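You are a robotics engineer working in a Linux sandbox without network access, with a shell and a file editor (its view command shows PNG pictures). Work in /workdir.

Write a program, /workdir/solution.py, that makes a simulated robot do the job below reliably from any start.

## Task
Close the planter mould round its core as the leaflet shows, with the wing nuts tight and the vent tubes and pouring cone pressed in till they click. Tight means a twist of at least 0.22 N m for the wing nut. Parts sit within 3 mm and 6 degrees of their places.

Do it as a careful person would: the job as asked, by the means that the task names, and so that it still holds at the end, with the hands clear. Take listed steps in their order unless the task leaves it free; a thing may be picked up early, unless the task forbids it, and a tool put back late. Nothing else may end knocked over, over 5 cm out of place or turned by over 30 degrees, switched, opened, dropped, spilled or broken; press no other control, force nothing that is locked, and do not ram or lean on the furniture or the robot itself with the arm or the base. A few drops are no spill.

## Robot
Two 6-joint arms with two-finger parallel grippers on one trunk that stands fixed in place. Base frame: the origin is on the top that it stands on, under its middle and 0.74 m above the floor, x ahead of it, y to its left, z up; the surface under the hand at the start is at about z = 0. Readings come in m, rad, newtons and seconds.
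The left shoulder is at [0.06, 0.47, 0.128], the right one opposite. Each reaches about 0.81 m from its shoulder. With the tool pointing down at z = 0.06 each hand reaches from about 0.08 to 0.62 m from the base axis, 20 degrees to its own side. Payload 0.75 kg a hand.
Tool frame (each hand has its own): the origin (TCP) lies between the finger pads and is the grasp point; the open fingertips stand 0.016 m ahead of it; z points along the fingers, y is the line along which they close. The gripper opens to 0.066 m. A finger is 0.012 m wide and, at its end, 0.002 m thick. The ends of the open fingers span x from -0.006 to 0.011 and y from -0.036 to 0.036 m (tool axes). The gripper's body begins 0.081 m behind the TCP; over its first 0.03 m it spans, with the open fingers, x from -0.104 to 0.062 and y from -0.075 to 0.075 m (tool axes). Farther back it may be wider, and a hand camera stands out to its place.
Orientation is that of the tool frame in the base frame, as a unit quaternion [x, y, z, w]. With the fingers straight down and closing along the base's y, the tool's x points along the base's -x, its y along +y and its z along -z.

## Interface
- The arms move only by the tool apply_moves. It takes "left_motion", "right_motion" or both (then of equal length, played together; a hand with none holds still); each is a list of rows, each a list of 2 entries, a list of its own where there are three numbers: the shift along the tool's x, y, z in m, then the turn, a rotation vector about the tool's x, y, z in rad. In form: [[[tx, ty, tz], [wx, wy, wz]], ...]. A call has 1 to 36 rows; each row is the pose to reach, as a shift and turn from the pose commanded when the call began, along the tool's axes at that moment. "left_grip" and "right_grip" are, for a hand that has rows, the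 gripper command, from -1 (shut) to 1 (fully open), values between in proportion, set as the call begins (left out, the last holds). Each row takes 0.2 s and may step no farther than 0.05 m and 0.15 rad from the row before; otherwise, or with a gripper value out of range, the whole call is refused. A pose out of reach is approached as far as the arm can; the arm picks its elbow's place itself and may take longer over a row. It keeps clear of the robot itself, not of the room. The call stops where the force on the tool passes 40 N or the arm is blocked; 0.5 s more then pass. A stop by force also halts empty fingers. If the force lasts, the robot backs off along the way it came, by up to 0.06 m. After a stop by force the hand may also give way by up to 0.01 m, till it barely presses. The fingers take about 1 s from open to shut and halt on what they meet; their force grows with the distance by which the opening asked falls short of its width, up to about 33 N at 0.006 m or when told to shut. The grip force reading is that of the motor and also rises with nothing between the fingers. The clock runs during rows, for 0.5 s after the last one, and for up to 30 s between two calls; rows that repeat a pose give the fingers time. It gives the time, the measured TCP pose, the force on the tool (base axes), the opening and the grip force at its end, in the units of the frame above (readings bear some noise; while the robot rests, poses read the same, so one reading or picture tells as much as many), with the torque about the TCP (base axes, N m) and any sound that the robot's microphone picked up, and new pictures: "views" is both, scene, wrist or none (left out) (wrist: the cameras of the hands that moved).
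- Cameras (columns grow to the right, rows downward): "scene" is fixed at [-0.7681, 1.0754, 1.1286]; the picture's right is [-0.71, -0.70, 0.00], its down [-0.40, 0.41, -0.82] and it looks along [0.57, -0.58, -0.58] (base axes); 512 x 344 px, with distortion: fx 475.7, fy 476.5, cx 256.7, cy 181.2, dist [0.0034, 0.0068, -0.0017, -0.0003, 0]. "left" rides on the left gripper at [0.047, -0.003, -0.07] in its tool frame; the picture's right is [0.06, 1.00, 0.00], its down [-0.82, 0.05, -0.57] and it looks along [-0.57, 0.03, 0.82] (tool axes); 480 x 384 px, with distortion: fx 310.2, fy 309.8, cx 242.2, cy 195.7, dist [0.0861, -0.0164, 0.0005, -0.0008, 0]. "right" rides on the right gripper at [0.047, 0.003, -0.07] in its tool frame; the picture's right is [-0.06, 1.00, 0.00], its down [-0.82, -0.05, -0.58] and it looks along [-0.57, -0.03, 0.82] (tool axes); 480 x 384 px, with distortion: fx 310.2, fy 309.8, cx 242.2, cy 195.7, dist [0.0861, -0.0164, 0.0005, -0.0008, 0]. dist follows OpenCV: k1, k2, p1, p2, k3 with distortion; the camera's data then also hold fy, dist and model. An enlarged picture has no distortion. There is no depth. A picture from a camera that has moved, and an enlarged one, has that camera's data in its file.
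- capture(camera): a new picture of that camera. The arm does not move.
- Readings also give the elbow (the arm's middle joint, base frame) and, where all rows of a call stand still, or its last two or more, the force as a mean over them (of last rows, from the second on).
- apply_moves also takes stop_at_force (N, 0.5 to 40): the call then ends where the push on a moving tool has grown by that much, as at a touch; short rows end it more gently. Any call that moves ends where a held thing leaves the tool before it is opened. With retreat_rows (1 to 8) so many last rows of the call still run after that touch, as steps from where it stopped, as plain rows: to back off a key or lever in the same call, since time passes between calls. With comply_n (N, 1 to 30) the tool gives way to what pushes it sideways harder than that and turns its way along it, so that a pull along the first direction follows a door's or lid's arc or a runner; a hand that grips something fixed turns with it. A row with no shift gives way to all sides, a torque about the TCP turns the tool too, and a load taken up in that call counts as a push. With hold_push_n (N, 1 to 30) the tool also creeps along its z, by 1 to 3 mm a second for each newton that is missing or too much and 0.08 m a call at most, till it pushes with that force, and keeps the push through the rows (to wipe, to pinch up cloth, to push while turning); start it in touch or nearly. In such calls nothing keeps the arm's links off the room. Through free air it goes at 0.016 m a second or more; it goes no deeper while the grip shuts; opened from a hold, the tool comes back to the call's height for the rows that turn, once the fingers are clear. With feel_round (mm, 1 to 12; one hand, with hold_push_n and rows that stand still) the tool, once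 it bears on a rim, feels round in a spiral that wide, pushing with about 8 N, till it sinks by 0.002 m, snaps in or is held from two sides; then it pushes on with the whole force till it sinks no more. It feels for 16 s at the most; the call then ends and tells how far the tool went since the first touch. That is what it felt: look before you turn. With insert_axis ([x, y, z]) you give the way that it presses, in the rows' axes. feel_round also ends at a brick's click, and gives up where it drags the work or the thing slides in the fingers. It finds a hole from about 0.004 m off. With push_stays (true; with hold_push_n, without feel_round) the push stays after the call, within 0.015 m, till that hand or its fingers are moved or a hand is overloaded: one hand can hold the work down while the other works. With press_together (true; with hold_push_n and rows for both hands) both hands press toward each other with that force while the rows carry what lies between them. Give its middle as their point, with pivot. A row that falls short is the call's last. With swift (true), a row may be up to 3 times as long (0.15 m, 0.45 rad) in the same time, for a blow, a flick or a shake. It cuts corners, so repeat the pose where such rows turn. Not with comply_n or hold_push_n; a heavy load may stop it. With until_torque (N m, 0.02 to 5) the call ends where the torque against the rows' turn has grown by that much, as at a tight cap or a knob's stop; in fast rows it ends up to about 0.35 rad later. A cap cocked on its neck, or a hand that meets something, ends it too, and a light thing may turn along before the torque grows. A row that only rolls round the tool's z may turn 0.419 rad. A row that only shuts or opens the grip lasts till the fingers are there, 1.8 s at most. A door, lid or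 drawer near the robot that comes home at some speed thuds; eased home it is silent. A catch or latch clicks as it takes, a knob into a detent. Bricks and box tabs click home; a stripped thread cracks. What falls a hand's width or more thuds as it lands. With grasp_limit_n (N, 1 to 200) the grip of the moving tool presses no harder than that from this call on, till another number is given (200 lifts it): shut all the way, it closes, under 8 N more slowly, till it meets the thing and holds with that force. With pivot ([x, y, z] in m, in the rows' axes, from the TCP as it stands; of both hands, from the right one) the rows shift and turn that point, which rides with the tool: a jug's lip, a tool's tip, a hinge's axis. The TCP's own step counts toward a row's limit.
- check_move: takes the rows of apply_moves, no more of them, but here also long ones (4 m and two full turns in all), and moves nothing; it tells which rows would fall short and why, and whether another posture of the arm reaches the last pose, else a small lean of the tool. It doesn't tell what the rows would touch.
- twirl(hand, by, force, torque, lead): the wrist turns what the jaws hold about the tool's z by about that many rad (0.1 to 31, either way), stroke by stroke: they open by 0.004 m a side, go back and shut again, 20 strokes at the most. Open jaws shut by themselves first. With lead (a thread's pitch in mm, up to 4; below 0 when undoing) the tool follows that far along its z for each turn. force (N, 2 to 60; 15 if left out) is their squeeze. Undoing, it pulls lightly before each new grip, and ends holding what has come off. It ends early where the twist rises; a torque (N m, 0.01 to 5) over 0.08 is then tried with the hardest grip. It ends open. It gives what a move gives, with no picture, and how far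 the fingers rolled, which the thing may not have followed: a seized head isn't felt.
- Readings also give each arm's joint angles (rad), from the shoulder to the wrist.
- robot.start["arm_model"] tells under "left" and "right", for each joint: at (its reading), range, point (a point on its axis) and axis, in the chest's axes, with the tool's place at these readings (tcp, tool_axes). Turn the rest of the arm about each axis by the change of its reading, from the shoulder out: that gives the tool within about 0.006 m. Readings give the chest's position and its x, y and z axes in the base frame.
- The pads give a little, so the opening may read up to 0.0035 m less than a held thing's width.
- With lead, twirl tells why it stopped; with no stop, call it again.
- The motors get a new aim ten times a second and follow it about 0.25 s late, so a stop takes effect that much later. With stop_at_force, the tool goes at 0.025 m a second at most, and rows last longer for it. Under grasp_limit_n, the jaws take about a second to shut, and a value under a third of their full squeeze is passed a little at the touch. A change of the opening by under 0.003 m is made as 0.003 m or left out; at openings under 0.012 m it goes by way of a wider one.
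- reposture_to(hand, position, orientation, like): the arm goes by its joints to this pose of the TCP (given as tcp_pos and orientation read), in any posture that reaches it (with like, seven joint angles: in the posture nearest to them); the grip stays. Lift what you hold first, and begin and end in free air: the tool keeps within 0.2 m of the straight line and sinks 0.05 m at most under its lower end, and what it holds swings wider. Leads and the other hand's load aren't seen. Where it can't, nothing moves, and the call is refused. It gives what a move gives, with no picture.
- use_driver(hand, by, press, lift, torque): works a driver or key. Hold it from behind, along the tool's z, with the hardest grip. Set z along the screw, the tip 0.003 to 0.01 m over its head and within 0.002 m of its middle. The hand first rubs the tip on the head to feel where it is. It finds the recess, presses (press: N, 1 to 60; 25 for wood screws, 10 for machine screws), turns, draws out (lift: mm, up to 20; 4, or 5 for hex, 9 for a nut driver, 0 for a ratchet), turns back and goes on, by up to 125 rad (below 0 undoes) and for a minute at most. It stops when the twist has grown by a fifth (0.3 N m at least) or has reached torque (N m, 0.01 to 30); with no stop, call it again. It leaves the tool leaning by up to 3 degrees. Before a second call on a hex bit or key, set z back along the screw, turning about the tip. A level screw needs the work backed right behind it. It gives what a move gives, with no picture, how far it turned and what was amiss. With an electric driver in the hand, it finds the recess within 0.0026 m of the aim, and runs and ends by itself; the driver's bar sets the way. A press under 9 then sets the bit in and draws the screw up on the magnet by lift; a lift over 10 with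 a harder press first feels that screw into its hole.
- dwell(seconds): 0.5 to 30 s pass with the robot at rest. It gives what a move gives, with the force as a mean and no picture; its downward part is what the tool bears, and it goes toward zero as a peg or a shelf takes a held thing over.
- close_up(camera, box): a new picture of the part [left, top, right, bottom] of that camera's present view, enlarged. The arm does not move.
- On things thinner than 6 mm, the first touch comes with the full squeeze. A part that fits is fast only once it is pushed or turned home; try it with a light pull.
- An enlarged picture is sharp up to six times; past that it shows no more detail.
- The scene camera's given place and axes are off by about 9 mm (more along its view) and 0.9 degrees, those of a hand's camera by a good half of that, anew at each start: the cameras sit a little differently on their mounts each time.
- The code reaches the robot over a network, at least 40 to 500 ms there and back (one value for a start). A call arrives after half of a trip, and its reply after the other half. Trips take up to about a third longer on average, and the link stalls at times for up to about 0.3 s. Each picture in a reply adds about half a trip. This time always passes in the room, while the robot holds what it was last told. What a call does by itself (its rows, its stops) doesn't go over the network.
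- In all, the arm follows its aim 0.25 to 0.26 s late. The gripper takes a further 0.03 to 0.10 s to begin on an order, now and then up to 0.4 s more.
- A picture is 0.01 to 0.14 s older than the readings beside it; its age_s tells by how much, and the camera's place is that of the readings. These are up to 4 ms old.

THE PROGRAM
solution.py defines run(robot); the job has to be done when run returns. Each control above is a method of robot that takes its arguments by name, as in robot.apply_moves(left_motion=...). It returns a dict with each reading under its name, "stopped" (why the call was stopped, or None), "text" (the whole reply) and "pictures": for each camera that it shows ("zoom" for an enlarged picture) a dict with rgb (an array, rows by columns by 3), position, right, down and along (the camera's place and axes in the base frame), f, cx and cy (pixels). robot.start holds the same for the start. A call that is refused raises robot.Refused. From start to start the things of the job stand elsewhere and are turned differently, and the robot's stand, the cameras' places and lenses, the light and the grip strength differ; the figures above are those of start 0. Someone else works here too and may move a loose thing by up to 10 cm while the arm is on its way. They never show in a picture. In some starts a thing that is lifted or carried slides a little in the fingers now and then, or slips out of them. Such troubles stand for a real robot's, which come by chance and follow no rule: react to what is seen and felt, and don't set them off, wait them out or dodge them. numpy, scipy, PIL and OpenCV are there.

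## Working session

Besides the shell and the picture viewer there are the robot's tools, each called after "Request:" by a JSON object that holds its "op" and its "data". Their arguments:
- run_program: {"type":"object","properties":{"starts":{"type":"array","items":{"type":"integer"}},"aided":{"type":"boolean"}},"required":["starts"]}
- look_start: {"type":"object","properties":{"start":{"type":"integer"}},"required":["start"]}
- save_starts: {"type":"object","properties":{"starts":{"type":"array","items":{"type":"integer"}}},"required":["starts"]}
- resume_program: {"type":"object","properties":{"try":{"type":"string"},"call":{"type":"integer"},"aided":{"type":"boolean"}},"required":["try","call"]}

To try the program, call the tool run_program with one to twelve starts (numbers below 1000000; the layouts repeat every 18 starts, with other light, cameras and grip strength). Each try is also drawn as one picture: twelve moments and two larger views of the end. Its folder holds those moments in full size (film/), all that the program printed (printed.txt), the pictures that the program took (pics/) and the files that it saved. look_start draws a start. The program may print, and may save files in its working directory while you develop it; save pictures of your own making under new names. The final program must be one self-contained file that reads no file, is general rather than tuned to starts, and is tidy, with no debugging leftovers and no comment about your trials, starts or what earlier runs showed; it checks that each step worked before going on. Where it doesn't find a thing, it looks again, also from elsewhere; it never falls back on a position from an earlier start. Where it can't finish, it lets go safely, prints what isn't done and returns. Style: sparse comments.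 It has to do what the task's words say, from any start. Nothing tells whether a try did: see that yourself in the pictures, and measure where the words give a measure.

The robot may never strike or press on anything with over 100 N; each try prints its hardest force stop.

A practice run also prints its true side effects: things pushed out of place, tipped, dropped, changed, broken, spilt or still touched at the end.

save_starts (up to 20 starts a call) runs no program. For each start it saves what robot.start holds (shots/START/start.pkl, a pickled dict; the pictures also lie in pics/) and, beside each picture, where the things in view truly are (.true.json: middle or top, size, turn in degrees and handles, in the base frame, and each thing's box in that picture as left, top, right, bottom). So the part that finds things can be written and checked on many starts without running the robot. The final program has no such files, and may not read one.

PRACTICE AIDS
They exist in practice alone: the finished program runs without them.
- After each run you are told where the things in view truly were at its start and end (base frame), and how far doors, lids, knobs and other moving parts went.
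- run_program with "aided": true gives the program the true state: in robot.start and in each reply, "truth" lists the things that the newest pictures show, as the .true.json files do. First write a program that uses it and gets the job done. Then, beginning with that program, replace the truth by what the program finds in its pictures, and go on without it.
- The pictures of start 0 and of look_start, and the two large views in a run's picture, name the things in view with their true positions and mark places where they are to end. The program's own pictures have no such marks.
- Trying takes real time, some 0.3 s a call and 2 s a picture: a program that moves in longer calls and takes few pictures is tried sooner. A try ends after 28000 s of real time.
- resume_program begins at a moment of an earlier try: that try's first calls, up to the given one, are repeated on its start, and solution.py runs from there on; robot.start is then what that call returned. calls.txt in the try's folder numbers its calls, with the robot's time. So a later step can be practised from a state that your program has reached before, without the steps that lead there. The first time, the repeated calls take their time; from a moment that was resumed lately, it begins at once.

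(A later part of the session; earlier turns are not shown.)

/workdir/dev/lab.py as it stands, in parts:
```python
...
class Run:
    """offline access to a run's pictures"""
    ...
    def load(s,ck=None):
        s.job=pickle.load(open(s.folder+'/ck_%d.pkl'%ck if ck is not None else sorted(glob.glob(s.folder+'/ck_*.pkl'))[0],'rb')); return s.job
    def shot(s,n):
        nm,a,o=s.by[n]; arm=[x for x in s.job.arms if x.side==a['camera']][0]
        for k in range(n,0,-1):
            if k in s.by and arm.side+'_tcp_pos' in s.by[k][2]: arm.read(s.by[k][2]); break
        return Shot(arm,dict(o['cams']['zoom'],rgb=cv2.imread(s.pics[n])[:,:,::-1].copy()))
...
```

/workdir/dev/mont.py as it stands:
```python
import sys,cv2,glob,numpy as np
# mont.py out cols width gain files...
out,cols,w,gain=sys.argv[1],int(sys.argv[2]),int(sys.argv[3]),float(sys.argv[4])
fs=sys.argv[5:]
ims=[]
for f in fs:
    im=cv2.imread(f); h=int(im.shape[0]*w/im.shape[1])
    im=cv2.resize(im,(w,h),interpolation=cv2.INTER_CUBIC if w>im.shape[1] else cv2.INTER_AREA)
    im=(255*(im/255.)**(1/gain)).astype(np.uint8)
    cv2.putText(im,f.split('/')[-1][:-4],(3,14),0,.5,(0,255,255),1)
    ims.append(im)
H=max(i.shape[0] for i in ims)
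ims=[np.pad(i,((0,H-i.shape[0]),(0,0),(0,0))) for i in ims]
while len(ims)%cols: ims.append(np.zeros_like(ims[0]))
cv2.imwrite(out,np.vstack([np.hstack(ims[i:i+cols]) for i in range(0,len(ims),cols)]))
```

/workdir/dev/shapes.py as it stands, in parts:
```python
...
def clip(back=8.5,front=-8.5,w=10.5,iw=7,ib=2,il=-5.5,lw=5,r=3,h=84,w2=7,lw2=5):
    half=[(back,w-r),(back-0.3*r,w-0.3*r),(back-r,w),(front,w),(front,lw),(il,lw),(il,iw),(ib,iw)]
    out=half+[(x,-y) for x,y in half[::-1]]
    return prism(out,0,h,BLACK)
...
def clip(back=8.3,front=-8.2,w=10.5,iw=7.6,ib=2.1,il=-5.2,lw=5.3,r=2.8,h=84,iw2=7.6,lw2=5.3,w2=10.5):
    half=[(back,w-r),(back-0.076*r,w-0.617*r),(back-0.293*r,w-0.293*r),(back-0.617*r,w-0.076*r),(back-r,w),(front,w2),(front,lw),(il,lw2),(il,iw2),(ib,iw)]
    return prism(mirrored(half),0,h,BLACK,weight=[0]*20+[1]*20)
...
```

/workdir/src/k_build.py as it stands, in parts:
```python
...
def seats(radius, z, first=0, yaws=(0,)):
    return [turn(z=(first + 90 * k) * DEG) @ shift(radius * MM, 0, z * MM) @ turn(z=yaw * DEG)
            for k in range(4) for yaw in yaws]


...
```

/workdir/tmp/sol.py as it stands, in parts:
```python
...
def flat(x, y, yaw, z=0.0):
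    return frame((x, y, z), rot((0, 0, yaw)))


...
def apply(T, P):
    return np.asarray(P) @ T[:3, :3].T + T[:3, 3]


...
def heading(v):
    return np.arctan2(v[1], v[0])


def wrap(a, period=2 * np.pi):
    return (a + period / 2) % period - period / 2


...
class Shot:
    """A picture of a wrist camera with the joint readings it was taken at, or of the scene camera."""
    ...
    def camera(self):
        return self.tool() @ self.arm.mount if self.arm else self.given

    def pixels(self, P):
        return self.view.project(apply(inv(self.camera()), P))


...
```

```bash
cd /workdir; sed -n '/== step 3/,/== step 5/p' runs/043_start21/o.txt | cut -c1-170 | grep -v "^  at\|^  gap"; echo; sed -n '/== step 4/,/== step 5/p' runs/043_start22/o.txt | cut -c1-170 | head -16; sed -n '/== step 11/,$p' runs/043_start22/o.txt | cut -c1-170 | head -32
```

```text
== step 3 quarter call 141 t=297
  plans [2.8 2.9] [22, 11]
  take quarter left [0.02 0.331 0.045] 1.0 [-0. -0. -1.] 0.2
  locate ['0.76/99', '0.80/99', '0.77/99'] [ 0.1 0.2 -0.4 0. 0. -0.1]
  go left [-1. 0.65 0.65 -0. 1.84 0.27] gap 2 2
  held 0.60/167 [-1.2 1.3 -0.8 0.2 0.3 -1.6] 0.62/166 [-1.6 1.4 -0.6 0.3 0.6 -1.5]
  mould 0.57/240 [-0.2 0.2 0.6 -0.1 -0.2 0. ]
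  off [-2.3 -4.2 -8.1] [-0.2 -0.7 -1.8]
  held 0.55/168 [-1.2 1.3 -0.7 0.2 0.3 -1.6] 0.58/166 [-1.8 1.5 -0.4 0.3 0.7 -1.5]
  mould 0.54/253 [-0.3 0.2 0.7 -0.2 -0.1 0. ]
  off [-0.2 -0.8 1.9] [-0.4 0.3 -0.1]
  height [-1.3 -1.3 11.4] [ 8.7 -13.5 9.8]
  held 0.60/166 [-0.9 1.4 -1. 1.5 2. -1.6] 0.63/163 [-2.1 1.7 -0.4 1.8 2.8 -1.1]
  mould 0.61/244 [-0.5 0.4 0.6 -0.1 -0.1 0. ]
  off [ 3.4 0.3 -12.2] [-0.3 -1.2 0.4]
  held 0.54/166 [-0.9 1.4 -1. 1.1 1.9 -1.7] 0.59/163 [-1.9 1.6 -0.4 1.4 2.7 -1.3]
  mould 0.53/247 [-0.2 0. 0.5 -0.2 -0.2 0.1]
  off [ 0.1 -2. 1.8] [-0.3 -0.1 0.2]
  height [-0.3 -0.4 11.4] [ 8.5 -11.8 10.9]
   [169 apply_moves]  the left tool went since the first touch: [0.0031, 0.0014, -0.0491]
  height [ 3.3 1.1 -55.9] [ 1.9 -2.1 9.3]
  height [ -0.7 2.2 -15.6] [ 5.6 -7.1 10.6]
  held 0.08/169 [ 0. 0. 0. 0. 0.1 -0.2] 0.31/184 [-1.3 0.8 2.3 5.2 43.9 4.2]
  mould 0.57/129 [-0.3 -0.1 0.3 -0.3 -0.1 0. ]
  off [ 16.9 -55.9 -22.5] [-41.3 -16.5 5.7]
  held 0.26/184 [ 0.2 0.3 -0.3 -0.1 -0.1 0.6] 0.36/132 [ 4.5 -0.3 -2.9 -1.2 -9.3 1.3]
  mould 0.56/58 [ 0. -1.2 0.6 -0.1 -0.2 -0.1]
  off [-0.6 -0.8 -0.3] [-0.5 0.8 0.3]
  height [-0.5 -4.9 11.5] [ 0.3 1.3 11.6]
  held 0.52/186 [-0.4 1. -0.9 -1.7 -0.3 0.4] 0.67/188 [-2.1 1.2 -2.1 -1.2 3.4 0.3]
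  mould 0.74/30 [-0.3 -0.8 0.7 -0.1 0. 0. ]
  off [ -1.9 -0.5 -16.2] [-2.2 -0.2 -1. ]
  TROUBLE the quarter sits too crookedly in the fingers
    truth [('quarter', [0.318, -0.033, 0.064], 1), ('quarter', [0.339, 0.048, 0.093], 2), ('quarter', [0.26, 0.078, 0.067], 5)]
  held 0.54/187 [ 0.6 0. 0.1 0.1 0.3 -0.5] 0.66/189 [-1.3 -0.5 3.5 -1.4 -0.6 -2.6]
  plans [1.7 2.9] [22, 11]
  take quarter left [0.33 0.175 0.045] 1.0 [-0. -0. -1.] 0.2
  locate ['0.78/101', '0.82/101', '0.80/101'] [-0.2 -2.2 -0.1 -0.1 0.1 -1.8]
  go left [-1. 0.65 0.65 -0. 1.84 0.27] gap 4 4
  held 0.61/167 [-0.3 1.4 -0.3 0.3 0.6 -2. ] 0.63/166 [-0.1 1.5 -0.4 0.3 0.4 -2.3]
  mould 0.60/234 [ 0. -0.1 0.2 -0.2 -0.1 -0.1]
  off [ 0.3 -0.9 -8.2] [-0.6 -0.7 -2.5]
  held 0.60/167 [-0.2 1.3 -0.4 0.2 0.5 -2. ] 0.65/165 [ 0.4 1.3 -0.8 0.1 0. -2.6]
  mould 0.60/240 [ 0. 0.1 0.3 -0.2 -0.1 -0.1]
  off [-1.4 1.3 -2.1] [ 0.5 0.6 -0.4]
  height [-2. -0.1 -1.4] [ 7.2 -13.5 2.5]
  height [-0.8 0.3 -2.7] [ 7.5 -12.9 1. ]
  held 0.62/165 [-0.5 1.4 -0.4 0.2 0.7 -1.7] 0.65/166 [-0.2 1.4 -0.6 0.1 0.5 -2.2]
  mould 0.44/214 [-0.1 -0.2 0. -0.2 -0.1 0. ]
  off [ 0.9 -1.1 -0.8] [-0.4 -0.3 0.3]
  held 0.62/166 [-0.4 1.4 -0.4 0.2 0.7 -1.8] 0.65/167 [-0.4 1.5 -0.4 0.2 0.7 -2. ]
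  mould 0.48/198 [ 0.1 -0.4 -0.2 -0.3 -0.1 0.1]
  off [0.7 0.3 0.4] [ 0. -0.2 -0.2]
  height [-0.3 -0.5 2.8] [ 1.8 -1. 6.9]
  mould 0.45/256 [ 0.1 -0.1 0.5 -0.3 -0.1 0. ]
  examine 0.68/178 [ 0.3 -0.2 -1.2 0.5 0.3 0.4] 0.68/178 [ 0.3 -0.2 -1.2 0.5 0.3 0.4] 0.71/171 [ 0.5 -0.5 -3.4 1. 0.2 0.2]
== step 4 quarter call 217 t=428
  plans [3.6] [11]
  take quarter left [0.597 0.326 0.045] 1.0 [ 0.04 0.25 -0.97] 2.5
  locate ['0.62/97', '0.66/95', '0.63/95'] [-2. 3.3 1.3 0.2 -0.2 5. ]
  held 0.60/193 [ 0.3 -0.1 -0.9 0.4 -0.5 -0.5] 0.62/193 [ 0.3 0. -1.3 0.5 -0.4 -0.6]
  mould 0.57/183 [ 0.2 0.1 0.9 -0.2 -0.1 -0.1]
  off [ 4.8 0.4 -10. ] [ 0.6 -0.6 -0.1]
  held 0.58/193 [ 0.2 -0.1 -0.9 0.4 -0.5 -0.5] 0.60/193 [ 0.3 -0.1 -1.3 0.4 -0.5 -0.6]
  mould 0.55/191 [ 0.4 -0.1 1. -0.3 -0.1 -0.2]
  off [0.2 0.8 1.9] [-0.1 0.1 0.2]
  height [ 0.1 0.3 -0.4] [ 4.6 -13. 1.3]
  height [-1.1 0.4 -1.6] [-0.4 -1.5 1.2]
  held 0.56/193 [ 0.2 0. -0.9 0.4 -0.5 -0.6] 0.56/194 [ 0.3 0. -1.2 0.5 -0.5 -0.7]
  mould 0.38/96 [-0.2 -0.1 0.2 -0.2 -0.1 0. ]
  mould 0.36/99 [ 0.6 -0.2 1. -0.4 -0.1 0. ]
  off [ 1.9 -1. -2. ] [-0.2 -0.1 0.4]
  held 0.57/194 [ 0.2 0. -0.8 0.6 -0.5 -0.6] 0.58/193 [ 0.3 0. -1.2 0.6 -0.5 -0.7]
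  mould 0.39/96 [ 0. -0.1 0.2 -0.2 -0.1 -0.1]
  mould 0.37/99 [ 0.9 -0.2 1.1 -0.5 -0.1 0. ]
  off [ 0. 0.2 -0.6] [ 0.2 -0.1 -0. ]
  height [ 0.8 -0.6 2. ] [-0.4 -1.1 7. ]
  mould 0.48/144 [-0.5 -0.3 0.1 -0.2 -0.3 -0.2]
  examine 0.63/175 [ 0.3 -0.1 0.1 0.2 0.4 0.3] 0.63/175 [ 0.3 -0.1 0.1 0.2 0.4 0.3] 0.65/175 [ 0.2 -0.1 0.3 0.3 0.4 0.3]
== step 5 clip call 242 t=470

== step 4 quarter call 156 t=311
  plans [2.9] [21]
  take quarter left [0.107 0.259 0.045] 1.0 [ 0.07 -0.25 -0.97] 0.3
  locate ['0.70/84', '0.74/84', '0.72/83'] [ 0. -0.1 0. 0. 0.3 0.6]
  at [ 0.3 -0.6 0.8 -0.1 -0.1 -0.4]
  gap 0.0058 27.3
  held 0.73/157 [ 0.1 -1.3 -0.6 -0.1 -0.2 1.1] 0.76/157 [ 1.2 -1.3 -1.4 -0.1 -0.7 1.7]
  mould 0.58/224 [0. 0.4 0.8 0.1 0. 0. ]
  off [ 0.6 1.2 -16.4] [0.2 0.7 1.2]
  held 0.71/158 [ 0. -1.3 -0.6 0. -0.1 1.2] 0.76/157 [ 0.9 -1.3 -1.2 0. -0.6 1.7]
  mould 0.55/226 [0. 0.1 0.7 0.1 0. 0. ]
  off [-0. -0.6 -0.4] [ 0. 0.4 -0.2]
  height [ 3.4 -1.2 3.1] [ 2.3 -4.4 8.9]
  height [ 5. -0.5 3.7] [ 2.6 -1.1 7.3]
  held 0.08/157 [ 0.2 -0.2 0.3 -1.7 -0.7 -0.6] 0.35/182 [-8.5 -2.2 -2.2 -1.3 40.8 0.4]
  mould 0.55/180 [0. 0. 0.1 0.1 0.2 0. ]
== step 11 wing nut call 354 t=771
  plans [3.4 5.3 inf] [15, 1, 26]
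  take wing nut right [ 0.195 -0.519 0.009] -0.0 [-0. -0.64 -0.77] 1
  locate ['0.65/120', '0.66/120', '0.65/120'] [ 0.4 0. 1. -0.2 0.5 -2.4]
  at [-0.5 1. 0.2 0. -0.4 0.1]
  gap 0.0389 28.1
  held 0.59/220 [ 0.6 0.1 -0.9 0.7 0.3 -0.2] 0.61/220 [ 0.9 0.2 -1.6 1.1 1. -0.3]
  mould 0.73/42 [0.6 0.8 0.5 0. 0. 0. ]
  off [ 2.2 0.6 -11.1] [-0. -0.5 -0.8]
  held 0.56/220 [ 0.6 0. -0.9 0.6 0.6 -0.1] 0.35/220 [-4.5 -0.9 9.7 2.4 5.8 -0.9]
  mould 0.74/50 [ 0.7 0.8 0.5 -0.1 0. -0.1]
  off [-0. 0.1 0.1] [-0.3 -0.2 -0.2]
  height [1.4 0.2 1.8] [ 0.5 -2.4 6.4]
   [366 apply_moves]  the right tool went since the first touch: [-0.0012, 0.0005, -0.0017]
  height [ 0.1 0.8 -6.9] [ 1.6 -11.4 9.6]
  go left [-1.43 0.29 1.3 0. 1.56 -1.08] gap 6 2
  mould 0.71/197 [ 0.3 -0.7 0.2 -0.1 0.1 0. ]
  examine 0.74/194 [ -0.1 -0.2 10.3 -0.6 0.5 134.5] 0.36/220 [ 0. -0.1 10.3 0. -0.6 -1.5] 0.47/215 [ -0.2 -0.4 10. -4.2 -0.1 -40.8]
  go left [-1.42 0.29 1.37 0. 1.48 -0.46] gap -501 6
  TROUBLE no clear way for the left arm
    truth []
  go left [-1.43 0.29 1.3 0. 1.56 -1.08] gap 6 4
  go left [-1.43 0.29 1.3 0. 1.56 -1.08] gap 2 2
  mould 0.70/197 [ 0.4 -0.5 0.2 -0.1 0.1 0. ]
  examine 0.74/211 [ 0. -0.3 10.5 -0.3 0.7 134.7] 0.74/211 [ 0. -0.3 10.5 -0.3 0.7 134.7] 0.73/186 [ 0.1 -0.3 10.7 -0.7 0.6 134.5]
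  go left [-1.42 0.29 1.37 0. 1.48 -0.46] gap -501 6
  TROUBLE no clear way for the left arm
    truth []
  go left [-1.42 0.29 1.3 0. 1.56 -1.08] gap 6 4
  go left [-1.42 0.29 1.3 0. 1.56 -1.08] gap 6 2
  mould 0.71/200 [-0.1 -0.8 0.3 -0.2 0.1 -0.1]
  examine 0.70/189 [ 0. -0.2 10.3 -0.7 0.4 134.6] 0.70/189 [ 0. -0.2 10.3 -0.7 0.4 134.6] 0.74/186 [ 0. -0.2 10.4 -0.5 0.7 134.7]
```

```bash
cd /workdir/dev; cat > t_q.py <<'E'
from lab import *
import sys
r=Run(sys.argv[1]); lo,hi=int(sys.argv[2]),int(sys.argv[3]); what=sys.argv[4]
plate=None
for n in sorted(r.by):
    if r.by[n][0]!='close_up': continue
    T=r.by[n][2].get('truth',[])
    for t in T:
        if t['name']=='mould plate': plate=t
    if lo<=n<=hi:
        out=[]
        for t in T:
            d=(np.array(t['centre'])-plate['centre'])*1e3
            if what in t['name'] and norm(d[:2])<float(sys.argv[5] if len(sys.argv)>5 else 120):
                a=heading(d)/DEG-plate['yaw']
                out.append('r%.1f a%.1f z%.0f yaw%.0f tilt%d'%(norm(d[:2]),wrap(a,360),t['centre'][2]*1e3,wrap(t['yaw']-plate['yaw'],360),t['tilt']))
        print(n,' | '.join(out))
E
python t_q.py 043_start22 156 190 quarter; python t_q.py 043_start21 141 220 quarter; ls ../runs/043_start22/d_01[678]* ../runs/043_start21/d_01[5678]* | xargs -n1 basename | tr '\n' ' '
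```

```text
156 r60.7 a-135.2 z63 yaw-136 tilt0 | r60.7 a134.8 z63 yaw133 tilt0 | r61.7 a-44.9 z63 yaw-45 tilt0
159 r60.7 a-135.2 z63 yaw-136 tilt0 | r60.7 a134.8 z63 yaw133 tilt0 | r61.7 a-44.9 z63 yaw-45 tilt0
165 r60.7 a-135.2 z63 yaw-136 tilt0 | r60.9 a41.8 z174 yaw43 tilt1 | r60.7 a134.8 z63 yaw133 tilt0 | r61.7 a-44.9 z63 yaw-45 tilt0
170 r60.7 a-135.2 z63 yaw-136 tilt0 | r61.5 a43.0 z159 yaw45 tilt1 | r60.7 a134.8 z63 yaw133 tilt0 | r61.7 a-44.9 z63 yaw-45 tilt0
173 r60.7 a-135.2 z63 yaw-137 tilt0 | r75.0 a28.1 z112 yaw52 tilt51 | r60.7 a134.8 z63 yaw133 tilt0 | r71.5 a-42.9 z67 yaw-49 tilt14
176 r61.7 a-134.9 z63 yaw-137 tilt0 | r60.7 a134.8 z63 yaw133 tilt0 | r61.7 a-44.9 z63 yaw-45 tilt0
182 r61.7 a-134.9 z63 yaw-137 tilt0 | r60.7 a134.8 z63 yaw133 tilt0 | r61.7 a-44.9 z63 yaw-45 tilt0
190 r61.7 a-134.9 z63 yaw-137 tilt0 | r60.5 a42.7 z163 yaw42 tilt5 | r60.7 a134.8 z63 yaw133 tilt0 | r61.7 a-44.9 z63 yaw-45 tilt0
141 r61.1 a134.6 z63 yaw135 tilt0 | r61.1 a-45.4 z63 yaw-45 tilt0
143 r61.1 a134.6 z63 yaw135 tilt0 | r61.1 a-45.4 z63 yaw-45 tilt0
148 r61.1 a134.6 z63 yaw135 tilt0 | r67.1 a-133.5 z167 yaw-133 tilt0 | r61.1 a-45.4 z63 yaw-45 tilt0
152 r61.1 a134.6 z63 yaw135 tilt0 | r63.5 a-133.6 z157 yaw-134 tilt1 | r61.1 a-45.4 z63 yaw-45 tilt0
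155 r61.1 a134.6 z63 yaw135 tilt0 | r60.5 a-132.8 z170 yaw-135 tilt1 | r61.1 a-45.4 z63 yaw-45 tilt0
162 r61.1 a134.6 z63 yaw135 tilt0 | r64.1 a-132.8 z156 yaw-135 tilt1 | r61.1 a-45.4 z63 yaw-45 tilt0
171 r61.1 a134.6 z63 yaw135 tilt0 | r72.6 a-115.3 z92 yaw-143 tilt50 | r69.0 a-47.5 z66 yaw-23 tilt10
177 r61.1 a134.6 z63 yaw134 tilt0 | r61.0 a-132.0 z83 yaw-136 tilt8 | r63.2 a-53.7 z67 yaw-15 tilt5
181 r62.4 a134.9 z64 yaw134 tilt1 | r60.8 a-139.6 z93 yaw-132 tilt2 | r63.2 a-53.7 z67 yaw-15 tilt5
184 r61.1 a134.6 z63 yaw134 tilt0 | r63.2 a-53.7 z67 yaw-15 tilt5
190 r61.1 a134.6 z63 yaw134 tilt0 | r63.2 a-53.7 z67 yaw-15 tilt5
196 r61.1 a134.6 z63 yaw134 tilt0 | r63.5 a-133.6 z167 yaw-132 tilt0 | r63.2 a-53.7 z67 yaw-15 tilt5
203 r61.1 a134.6 z63 yaw134 tilt0 | r63.0 a-134.3 z160 yaw-134 tilt2 | r63.2 a-53.7 z67 yaw-15 tilt5
210 r61.1 a134.6 z63 yaw134 tilt0 | r60.5 a-132.8 z81 yaw-134 tilt1 | r63.2 a-53.7 z67 yaw-15 tilt5
213 r61.1 a134.6 z63 yaw134 tilt0 | r60.2 a-134.9 z79 yaw-134 tilt1 | r63.2 a-53.7 z67 yaw-15 tilt5
217 r61.1 a134.6 z63 yaw134 tilt0 | r60.7 a-134.1 z63 yaw-134 tilt0 | r63.2 a-53.7 z67 yaw-15 tilt5
219 r61.1 a134.6 z63 yaw134 tilt0 | r60.7 a-134.1 z63 yaw-134 tilt0 | r63.2 a-53.7 z67 yaw-15 tilt5
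d_0152_m.jpg d_0155_m.jpg d_0162_m.jpg d_0171_m.jpg d_0177_m.jpg d_0181_m.jpg d_0165_m.jpg d_0170_m.jpg d_0173_m.jpg d_0182_l.jpg 
```

```bash
cd /workdir/dev; python mont.py /workdir/tmp/m.jpg 2 700 1.3 ../runs/043_start22/d_0170_m.jpg ../runs/043_start22/d_0173_m.jpg ../runs/043_start21/d_0152_m.jpg ../runs/043_start21/d_0162_m.jpg
```

```text
(no output)
```

View /workdir/tmp/m.jpg

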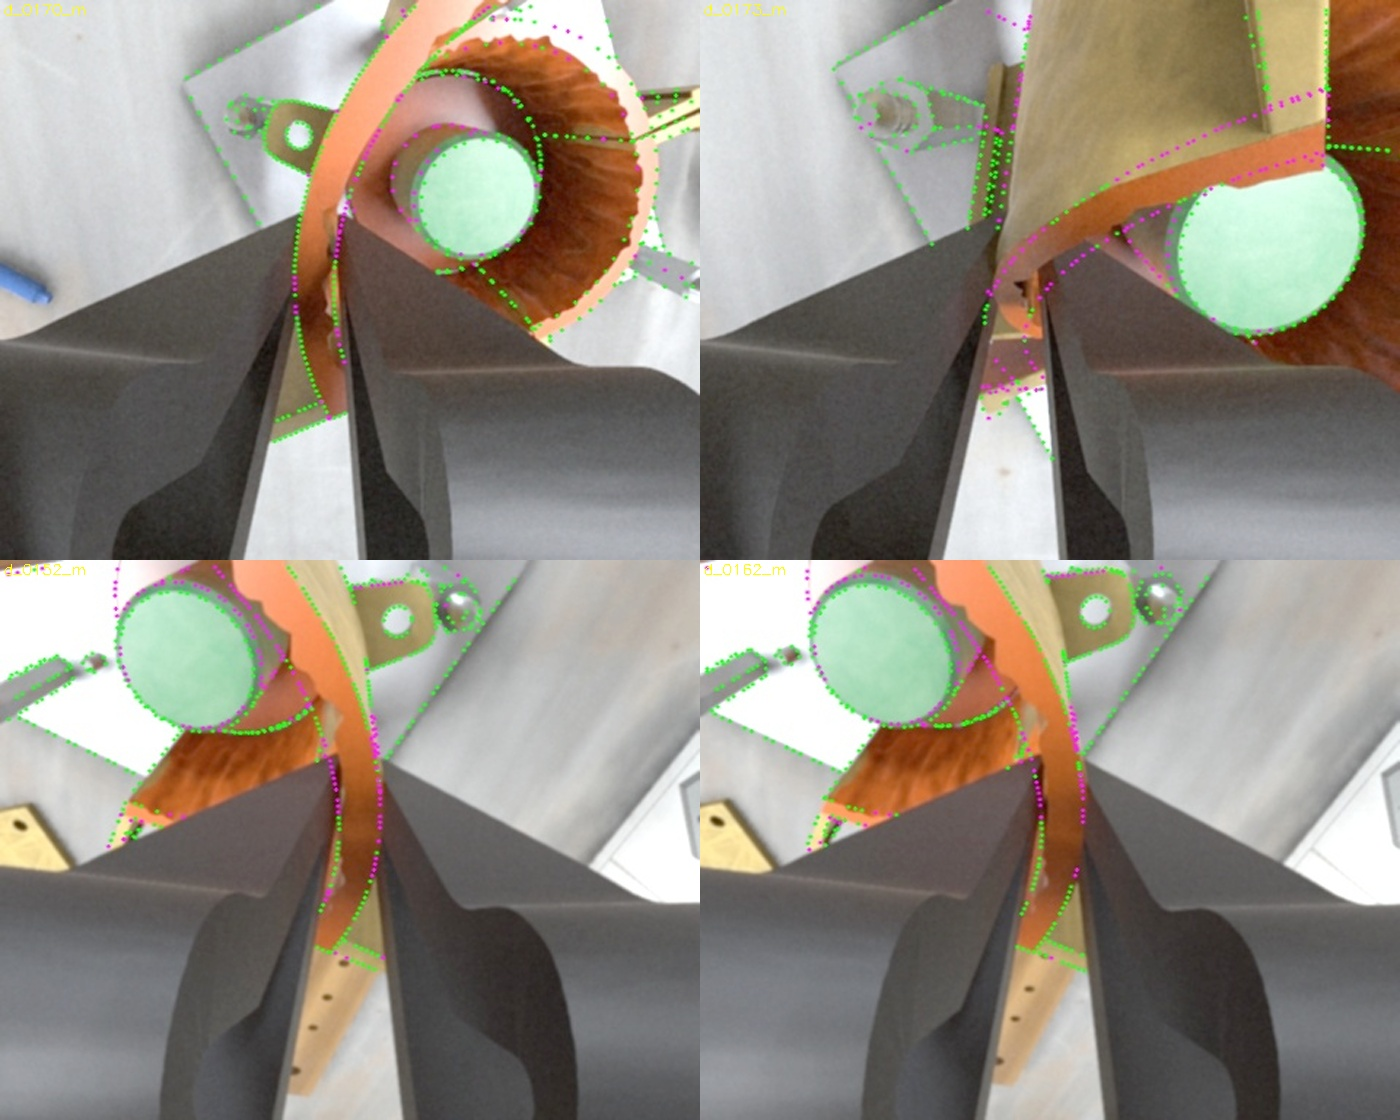

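```bash
cd /workdir; grep -h "out of reach" runs/043_*/o.txt | cut -c1-330 | grep -v "joint 5"; ls shots | tr '\n' ' '; cd dev; cat > a_tmp.py <<'E'
from lab import *
for s in range(18):
    f='/workdir/shots/%d/pics/000_scene.true.json'%s
    fs=glob.glob('/workdir/shots/%d/**/*.true.json'%s,recursive=True)
    pl=[t for f in fs for t in (lambda j:j if isinstance(j,list) else j.get('things',[]))(json.load(open(f))) if t['name']=='mould plate']
    if not pl: print(s,'none',fs); continue
    t=pl[0]; P=flat(*t['centre'][:2],t['yaw']*DEG) if 'centre' in t else None
    N=[(P@x)[:2,3] for x in seats(94,116,45)]; n=min(N,key=norm); print(s,np.round(n,3),'r=%.3f'%norm(n))
E
python a_tmp.py
```

```text
   [635 apply_moves]  right hand out of reach, approached as far as the arm can: row 6 (row 6: the arm would meet the robot's body; short by 0.003 m and 0.0 rad)
   [636 apply_moves]  right hand out of reach, approached as far as the arm can: row 1 (row 1: the arm would meet the robot's body; short by 0.006 m and 0.017 rad)
   [637 apply_moves]  right hand out of reach, approached as far as the arm can: row 1 (row 1: the arm would meet the robot's body; short by 0.005 m and 0.017 rad)
   [638 apply_moves]  right hand out of reach, approached as far as the arm can: row 1 (row 1: the arm would meet the robot's body; short by 0.005 m and 0.017 rad)
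   [312 apply_moves]  right hand out of reach, approached as far as the arm can: row 1 (row 1: the arm can't take that pose from this posture; short by 0.0 m and 0.087 rad)
   [461 apply_moves]  right hand out of reach, approached as far as the arm can: row 6 (row 6: the arm would meet the robot's body; short by 0.009 m and 0.0 rad)
   [916 apply_moves]  right hand out of reach, approached as far as the arm can: row 1 (row 1: the arm can't take that pose from this posture; short by 0.0 m and 0.052 rad)
0 1 10 103 11 12 13 14 15 16 17 2 207 22 3 31 4 40 48 5 6 7 8 9 0 [0.118 0.009] r=0.118
1 [0.163 0.071] r=0.178
2 [ 0.221 -0.059] r=0.228
3 [ 0.205 -0.03 ] r=0.207
4 [0.125 0.035] r=0.130
5 [0.182 0.03 ] r=0.185
6 [ 0.174 -0.025] r=0.176
7 [ 0.236 -0.041] r=0.240
8 [ 0.244 -0.058] r=0.250
9 [0.179 0.021] r=0.180
10 [0.233 0.028] r=0.235
11 [ 0.244 -0.058] r=0.250
12 [0.144 0.147] r=0.206
13 [ 0.305 -0.025] r=0.306
14 [ 0.244 -0.058] r=0.250
15 [ 0.211 -0.059] r=0.220
16 [0.153 0.033] r=0.157
17 [ 0.187 -0.022] r=0.189
```

View /workdir/runs/043_start22/film.png

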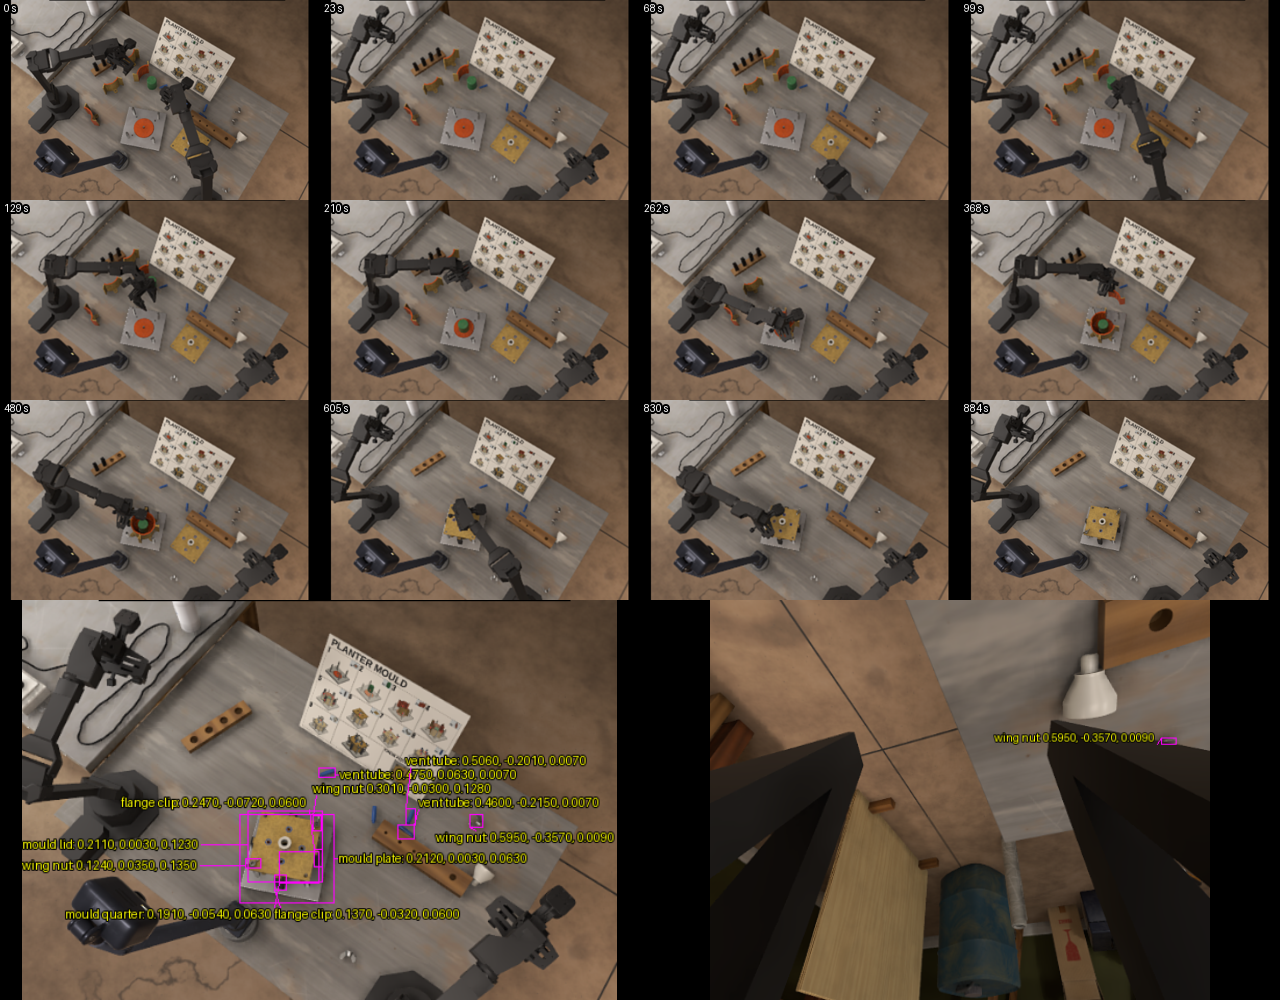

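```bash
cd /workdir/dev; cat > a_tmp.py <<'E'
from lab import *
out=[]
def over(shot,size=(640,512)):
    im=(np.clip(shot.view.rgb*1.5,0,1)*255).astype(np.uint8)[:,:,::-1].copy(); k=size[0]/im.shape[1]; im=cv2.resize(im,None,fx=k,fy=k,interpolation=cv2.INTER_CUBIC)
    a=np.arange(0,360,6)*DEG
    for r,z,c in ((.055,0,(0,255,0)),(.025,.05,(0,255,255)),(.025,.15,(0,255,255)),(.025,.3,(0,255,255)),(.025,.5,(0,255,255)),(.025,.7,(0,255,255))):
        P=np.c_[r*np.cos(a),r*np.sin(a),a*0+z]
        if apply(inv(shot.camera()),P)[:,2].min()>.03:
            for u,v in shot.pixels(P):
                if abs(u)<3000 and abs(v)<3000: cv2.circle(im,(int((u+.5)*k),int((v+.5)*k)),1,c,-1)
    return cv2.copyMakeBorder(im,0,size[1]-im.shape[0],0,0,0)
cands=[]
for name in ('043_start22','043_start26','043_start34','043_start33'):
    r=Run(name)
    for n in r.pics:
        if r.by[n][0]=='close_up':
            c=r.by[n][2]['cams']['zoom']; P=(np.array([0,0,.08])-c['position'])@np.c_[c['right'],c['down'],c['along']]
            uv=P[:2]/P[2]*c['f']
            if P[2]>0 and abs(uv[0])<190 and -190<uv[1]<40: cands.append((P[2],name,n))
print(sorted(cands)[:10])
for _,name,n in sorted(cands)[:3]: out.append(over(Run(name).shot(n)))
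st=pickle.load(open('/workdir/runs/043_start22/start.pkl','rb')); out.append(over(Shot(None,st['pictures']['scene'])))
while len(out)<4: out.append(out[-1]*0)
cv2.imwrite('/workdir/tmp/m.jpg',np.vstack([np.hstack(out[:2]),np.hstack(out[2:])]))
E
timeout 200 python a_tmp.py
```

```text
[]
```

View /workdir/tmp/m.jpg

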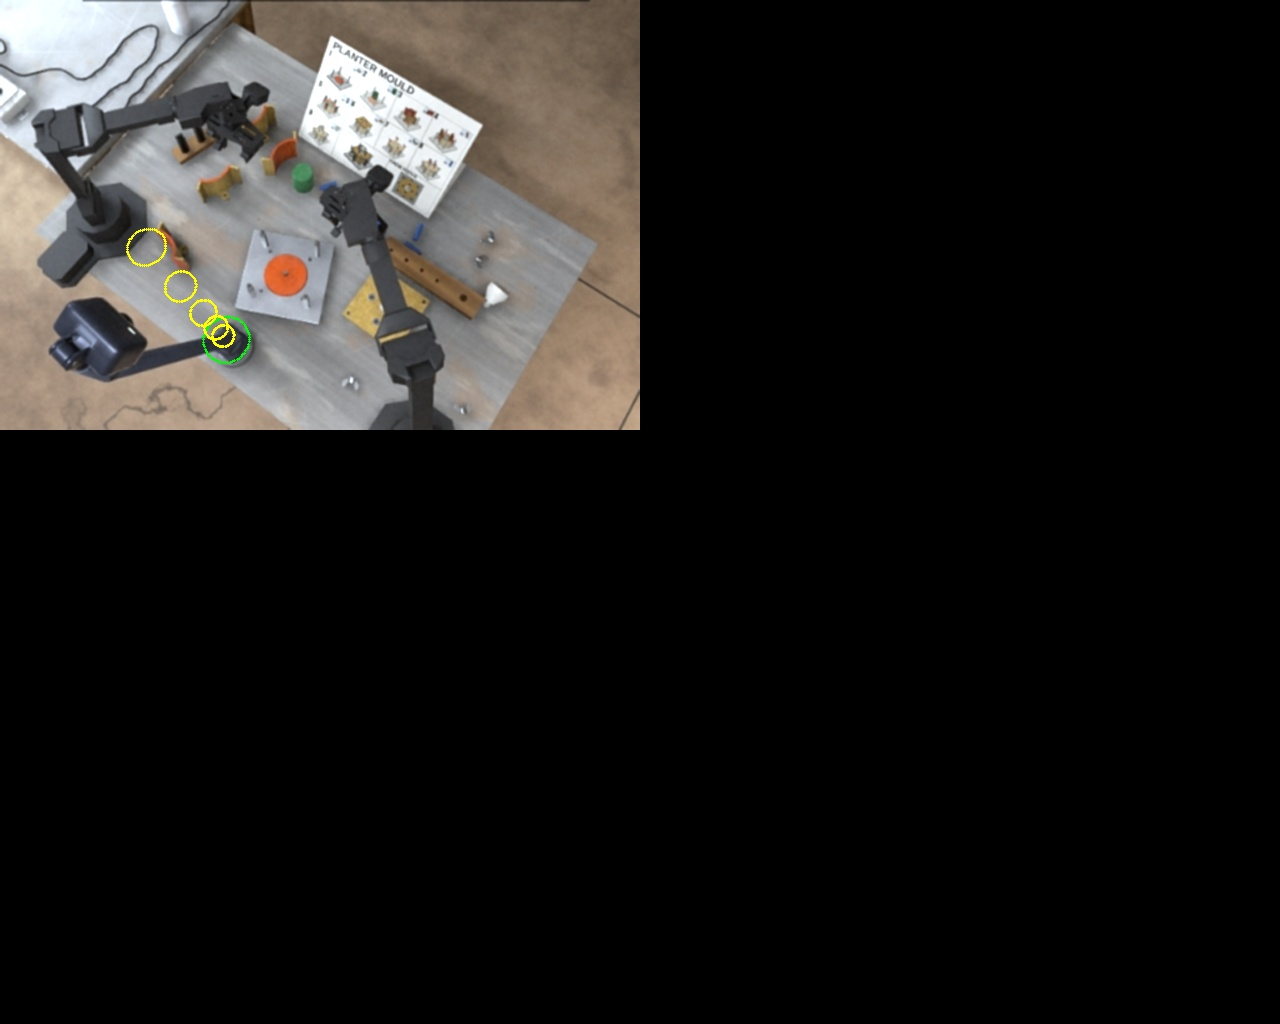

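```bash
cd /workdir/dev; cat > a_tmp.py <<'E'
from lab import *
out=[]; seen=[]
for f in sorted(glob.glob('/workdir/shots/*/start.pkl')):
    st=pickle.load(open(f,'rb')); c=np.array(st['pictures']['scene']['position'])
    if all(norm(c-s)>.35 for s in seen):
        seen.append(c); print(f,c)
        shot=Shot(None,st['pictures']['scene'])
        im=(np.clip(shot.view.rgb*1.8,0,1)*255).astype(np.uint8)[:,:,::-1].copy(); k=3; im=cv2.resize(im,None,fx=k,fy=k,interpolation=cv2.INTER_CUBIC)
        for x in (0,-.1,-.2):
            for z in np.arange(0,.81,.1):
                u,v=shot.pixels(np.array([x,0,z])); cv2.circle(im,(int((u+.5)*k),int((v+.5)*k)),3,[(0,255,0),(0,255,255),(0,0,255)][int(round(-x*10))],-1)
        u,v=(shot.pixels(np.array([-.08,0,.3]))*k).astype(int); im=cv2.copyMakeBorder(im,400,400,400,400,0)
        out.append(im[v+400-330:v+400+270,u+400-250:u+400+250])
while len(out)<6: out.append(out[-1]*0)
cv2.imwrite('/workdir/tmp/m.jpg',np.vstack([np.hstack(out[:3]),np.hstack(out[3:6])]))
E
timeout 200 python a_tmp.py
```

```text
/workdir/shots/0/start.pkl [-0.7681  1.0754  1.1286]
/workdir/shots/1/start.pkl [-0.0839 -0.1868  1.4822]
/workdir/shots/103/start.pkl [ 0.004  -0.2332  1.0748]
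/workdir/shots/14/start.pkl [-0.2574 -0.7699  1.2339]
/workdir/shots/15/start.pkl [0.0274 0.1199 1.132 ]
/workdir/shots/3/start.pkl [-0.0687  0.3676  1.4681]
```

View /workdir/tmp/m.jpg

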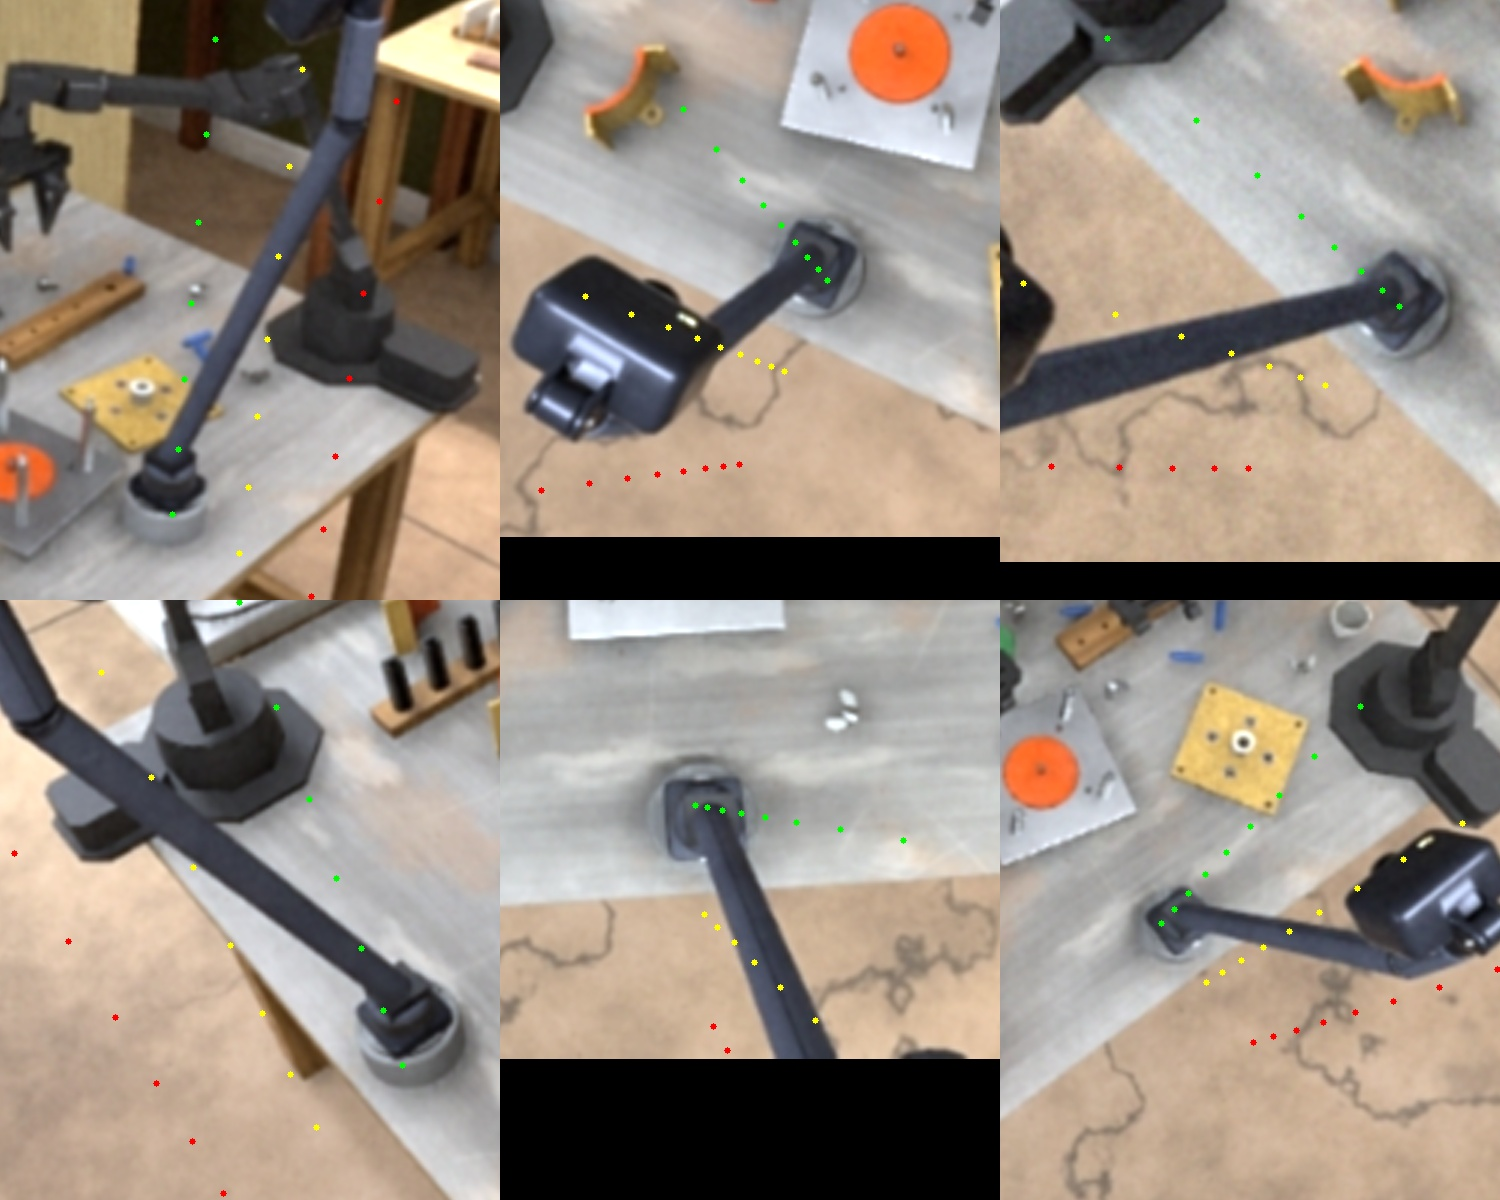

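```bash
cd /workdir; tail -22 runs/043_start23/o.txt | cut -c1-170; echo; sed -n '/== step 17/,/== step 18/p' runs/043_start33/o.txt | cut -c1-170 | head -30; echo;  sed -n '/== step 14/,/== step 15/p' runs/043_start33/o.txt | cut -c1-140 | head -14; echo; sed -n '/== step 12/,/== step 13/p' runs/043_start34/o.txt | cut -c1-170 | head -16
```

```text
  mould 0.58/145 [ 0. -0.1 -0.3 -0.2 -0.3 0. ]
  examine 0.67/126 [ 0.2 0.1 -0.8 2.8 -0.6 1. ] 0.67/126 [ 0.2 0.1 -0.8 2.8 -0.6 1. ] 0.69/132 [ 0.4 1. -1.2 4.6 -1.3 3.4]
== step 18 pouring cone call 766 t=1706
  plans [1.2] [90]
  take pouring cone right [ 0.289 -0.315 0.028] 1.0 [ 0.32 -0.38 -0.87] 0.8
  locate ['0.66/120', '0.65/120', '0.66/120'] [ 0.4 2.9 2. 0. -0.1 -15.2]
  at [-1.4 0.9 0.7 0.2 -0.4 -0.5]
  gap 0.0452 29.4
  held 0.39/220 [-0.1 -0.2 1.3 -0.3 0.3 -0.2] 0.42/220 [-0.8 -0.3 1.7 -1.9 4.2 -2. ]
  mould 0.53/265 [ 0.3 -0.7 -0.1 0.2 0. 0. ]
  off [ 4. -1.3 -7.6] [ 0.3 0.4 -0.3]
  held 0.43/220 [0.3 0. 0.6 0.1 0.1 0.1] 0.43/220 [-1.1 0.2 1.4 1. 7.7 0.1]
  mould 0.53/242 [ 0.2 -0.2 -0.1 0.2 0. 0.1]
  off [ 0.9 0.3 -0.6] [-0.6 -0.4 -0.2]
  height [ 1.5 -0.4 -3.1] [-0.3 0.8 3.7]
   [789 apply_moves] stopped in row 2 (right hand): it sank and bears again, or is held from two sides; the commanded pose is now the measured one the right tool went sin
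  height [ 0.1 0.6 -18.7] [ 1. 10.6 4.3]
  mould 0.58/183 [ 0. -0.1 0. 0.2 0. 0. ]
  examine 0.69/220 [ 0. 0.1 1.1 -0.1 -0.2 0.6] 0.69/220 [ 0. 0.1 1.1 -0.1 -0.2 0.6] 0.69/220 [-0.1 0.2 1.2 -0.1 -0.1 2.2]
  go right [-0.25 -0.5 1.9 0. 1.5 0. ] gap -535 3
LEFT []
calls 795 sim 1765 wall 2115 in calls 2013 cpu 88

== step 17 vent tube call 761 t=1655
  plans [inf] [43]
  relay (np.float64(6.5), 'right', array([ 249.5, -175. ,    6.4,   69.3,  -69.3,  -69.3]))
  take vent tube right [ 0.163 -0.332 0.006] 0.0 [-0.13 -0.97 0.22] inf
  locate ['0.87/79', '0.87/79', '0.87/78'] [-0.3 1.5 0.6 0.3 3.1 0. ]
  at [ 0.5 1. -0.3 0.1 -0.8 -0.3]
  gap 0.0114 32.9
  held 0.02/118 [0.7 0. 0.4 0. 0.3 0. ] 0.16/147 [-2.6 0.2 9.1 -3.4 21.5 16.5]
  plans [1.1] [85]
  take vent tube right [ 0.225 -0.175 0.006] 0.0 [-0. -0.87 -0.5 ] 0
  locate ['0.78/70', '0.77/70', '0.78/70'] [ 2.1 -1.8 0.1 -2.3 0.3 -12.5]
  at [ 0.6 -1.5 -0.6 -0.1 -0.4 -0.3]
  gap 0.0114 33.5
  held 0.71/100 [ 0.2 -0.2 -1. 0.2 0.5 0.2] 0.74/102 [ 0.7 -0.3 -2. 0.2 0.9 0.2]
  mould 0.65/214 [-0.3 -0.6 0.4 0. 0. 0. ]
  off [-2. -1.5 -9.2] [-0.6 -0.2 -0.3]
  held 0.62/102 [ 0.2 -0.2 -1.1 0.2 0.4 0.2] 0.69/102 [ 0.8 -0.3 -2.2 0.3 0.8 0.2]
  mould 0.65/169 [ 0.3 -0.5 0.2 0. -0.2 -0.1]
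  off [ 0.1 0.6 -1.8] [-0.4 -0.2 -0.5]
  height [-0.7 0.5 -1.9] [ 0.3 -5.3 2.3]
   [795 apply_moves]  the right tool went since the first touch: [-0.0009, 0.0014, -0.0008]
  height [ -1.5 2.6 -10.2] [ 2.5 -9.8 6.6]
  go right [ 1.21 0.6 0.72 -0. 1.82 0.13] gap -514 8
  TROUBLE no clear way for the right arm
    truth []
  go right [-0.25 -0.5 1.9 0. 1.5 0. ] gap -462 8
  TROUBLE no clear way for the right arm
    truth []
   [805 apply_moves]  right hand out of reach, approached as far as the arm can: row 12 (row 12: joint 5 at its end (1 is at the shoulder); short by 0.006 m and 0.035 rad
  mould 0.62/129 [-0.3 0.5 0.2 -0.1 0.1 -0.3]

== step 14 vent tube call 627 t=1409
  plans [1.3 1.9 inf inf] [49, 82, 11, 19]
  take vent tube right [ 0.163 -0.334 0.006] -0.0 [-0. -0.97 -0.26] 0
  locate ['0.58/79', '0.58/79', '0.85/89'] [ -0.3 2.6 -0.6 -4.2 -0.1 -178.9]
  plans [1.9 inf inf inf] [82, 11, 19, 43]
  take vent tube right [ 0.245 -0.518 0.006] 0.0 [-0. -0.97 -0.26] 0
  locate ['0.84/76', '0.84/76', '0.84/76'] [-2.4 0.7 -0.1 -0.6 -1.2 0.5]
   [635 apply_moves]  right hand out of reach, approached as far as the arm can: row 6 (row 6: the arm would meet the robot's body; short by
   [636 apply_moves]  right hand out of reach, approached as far as the arm can: row 1 (row 1: the arm would meet the robot's body; short by
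   [637 apply_moves]  right hand out of reach, approached as far as the arm can: row 1 (row 1: the arm would meet the robot's body; short by
   [638 apply_moves]  right hand out of reach, approached as far as the arm can: row 1 (row 1: the arm would meet the robot's body; short by
  at [ 0.4 0.7 -3.4 -0.1 -0.1 0.1]
  gap 0.0116 32.5
  held 0.70/101 [-1. -0.1 -1.3 0.1 0.3 -0.3] 0.61/99 [-1. 0. 2.4 -0.2 -5. 0. ]

== step 12 wing nut call 454 t=913
  plans [inf] [8]
  relay (np.float64(13.0), 'right', array([ 229.9, -148.5,   13.3,   37.6, -140.2,  -79.3]))
  take wing nut right [ 0.172 -0.38 0.009] 0.0 [-0.47 -0.87 0.17] inf
  locate ['0.62/116', '0.78/110', '0.86/116'] [ 3.7 -3. -0.5 -1.1 0.8 21.5]
  plans [1.9] [17]
  take wing nut right [ 0.176 -0.383 0.008] -0.0 [-0. -0.87 -0.5 ] 0
  locate ['0.81/120', '0.82/120', '0.82/120'] [ 0.6 0.1 1. -0.3 -0.4 0.5]
   [461 apply_moves]  right hand out of reach, approached as far as the arm can: row 6 (row 6: the arm would meet the robot's body; short by 0.009 m and 0.0 rad)
  TROUBLE the fingers did not get round a wing nut
    truth []
  plans [2.2] [17]
  take wing nut right [ 0.177 -0.383 0.01 ] -0.0 [-0. -0.77 -0.64] 0.3
  locate ['0.85/120', '0.83/120', '0.56/120'] [ 0.3 -0.1 0.2 -0.1 -0.9 -0.1]
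  at [-0.8 -0.9 -1.6 0. -0.1 0. ]
  gap 0.0387 33.1
```

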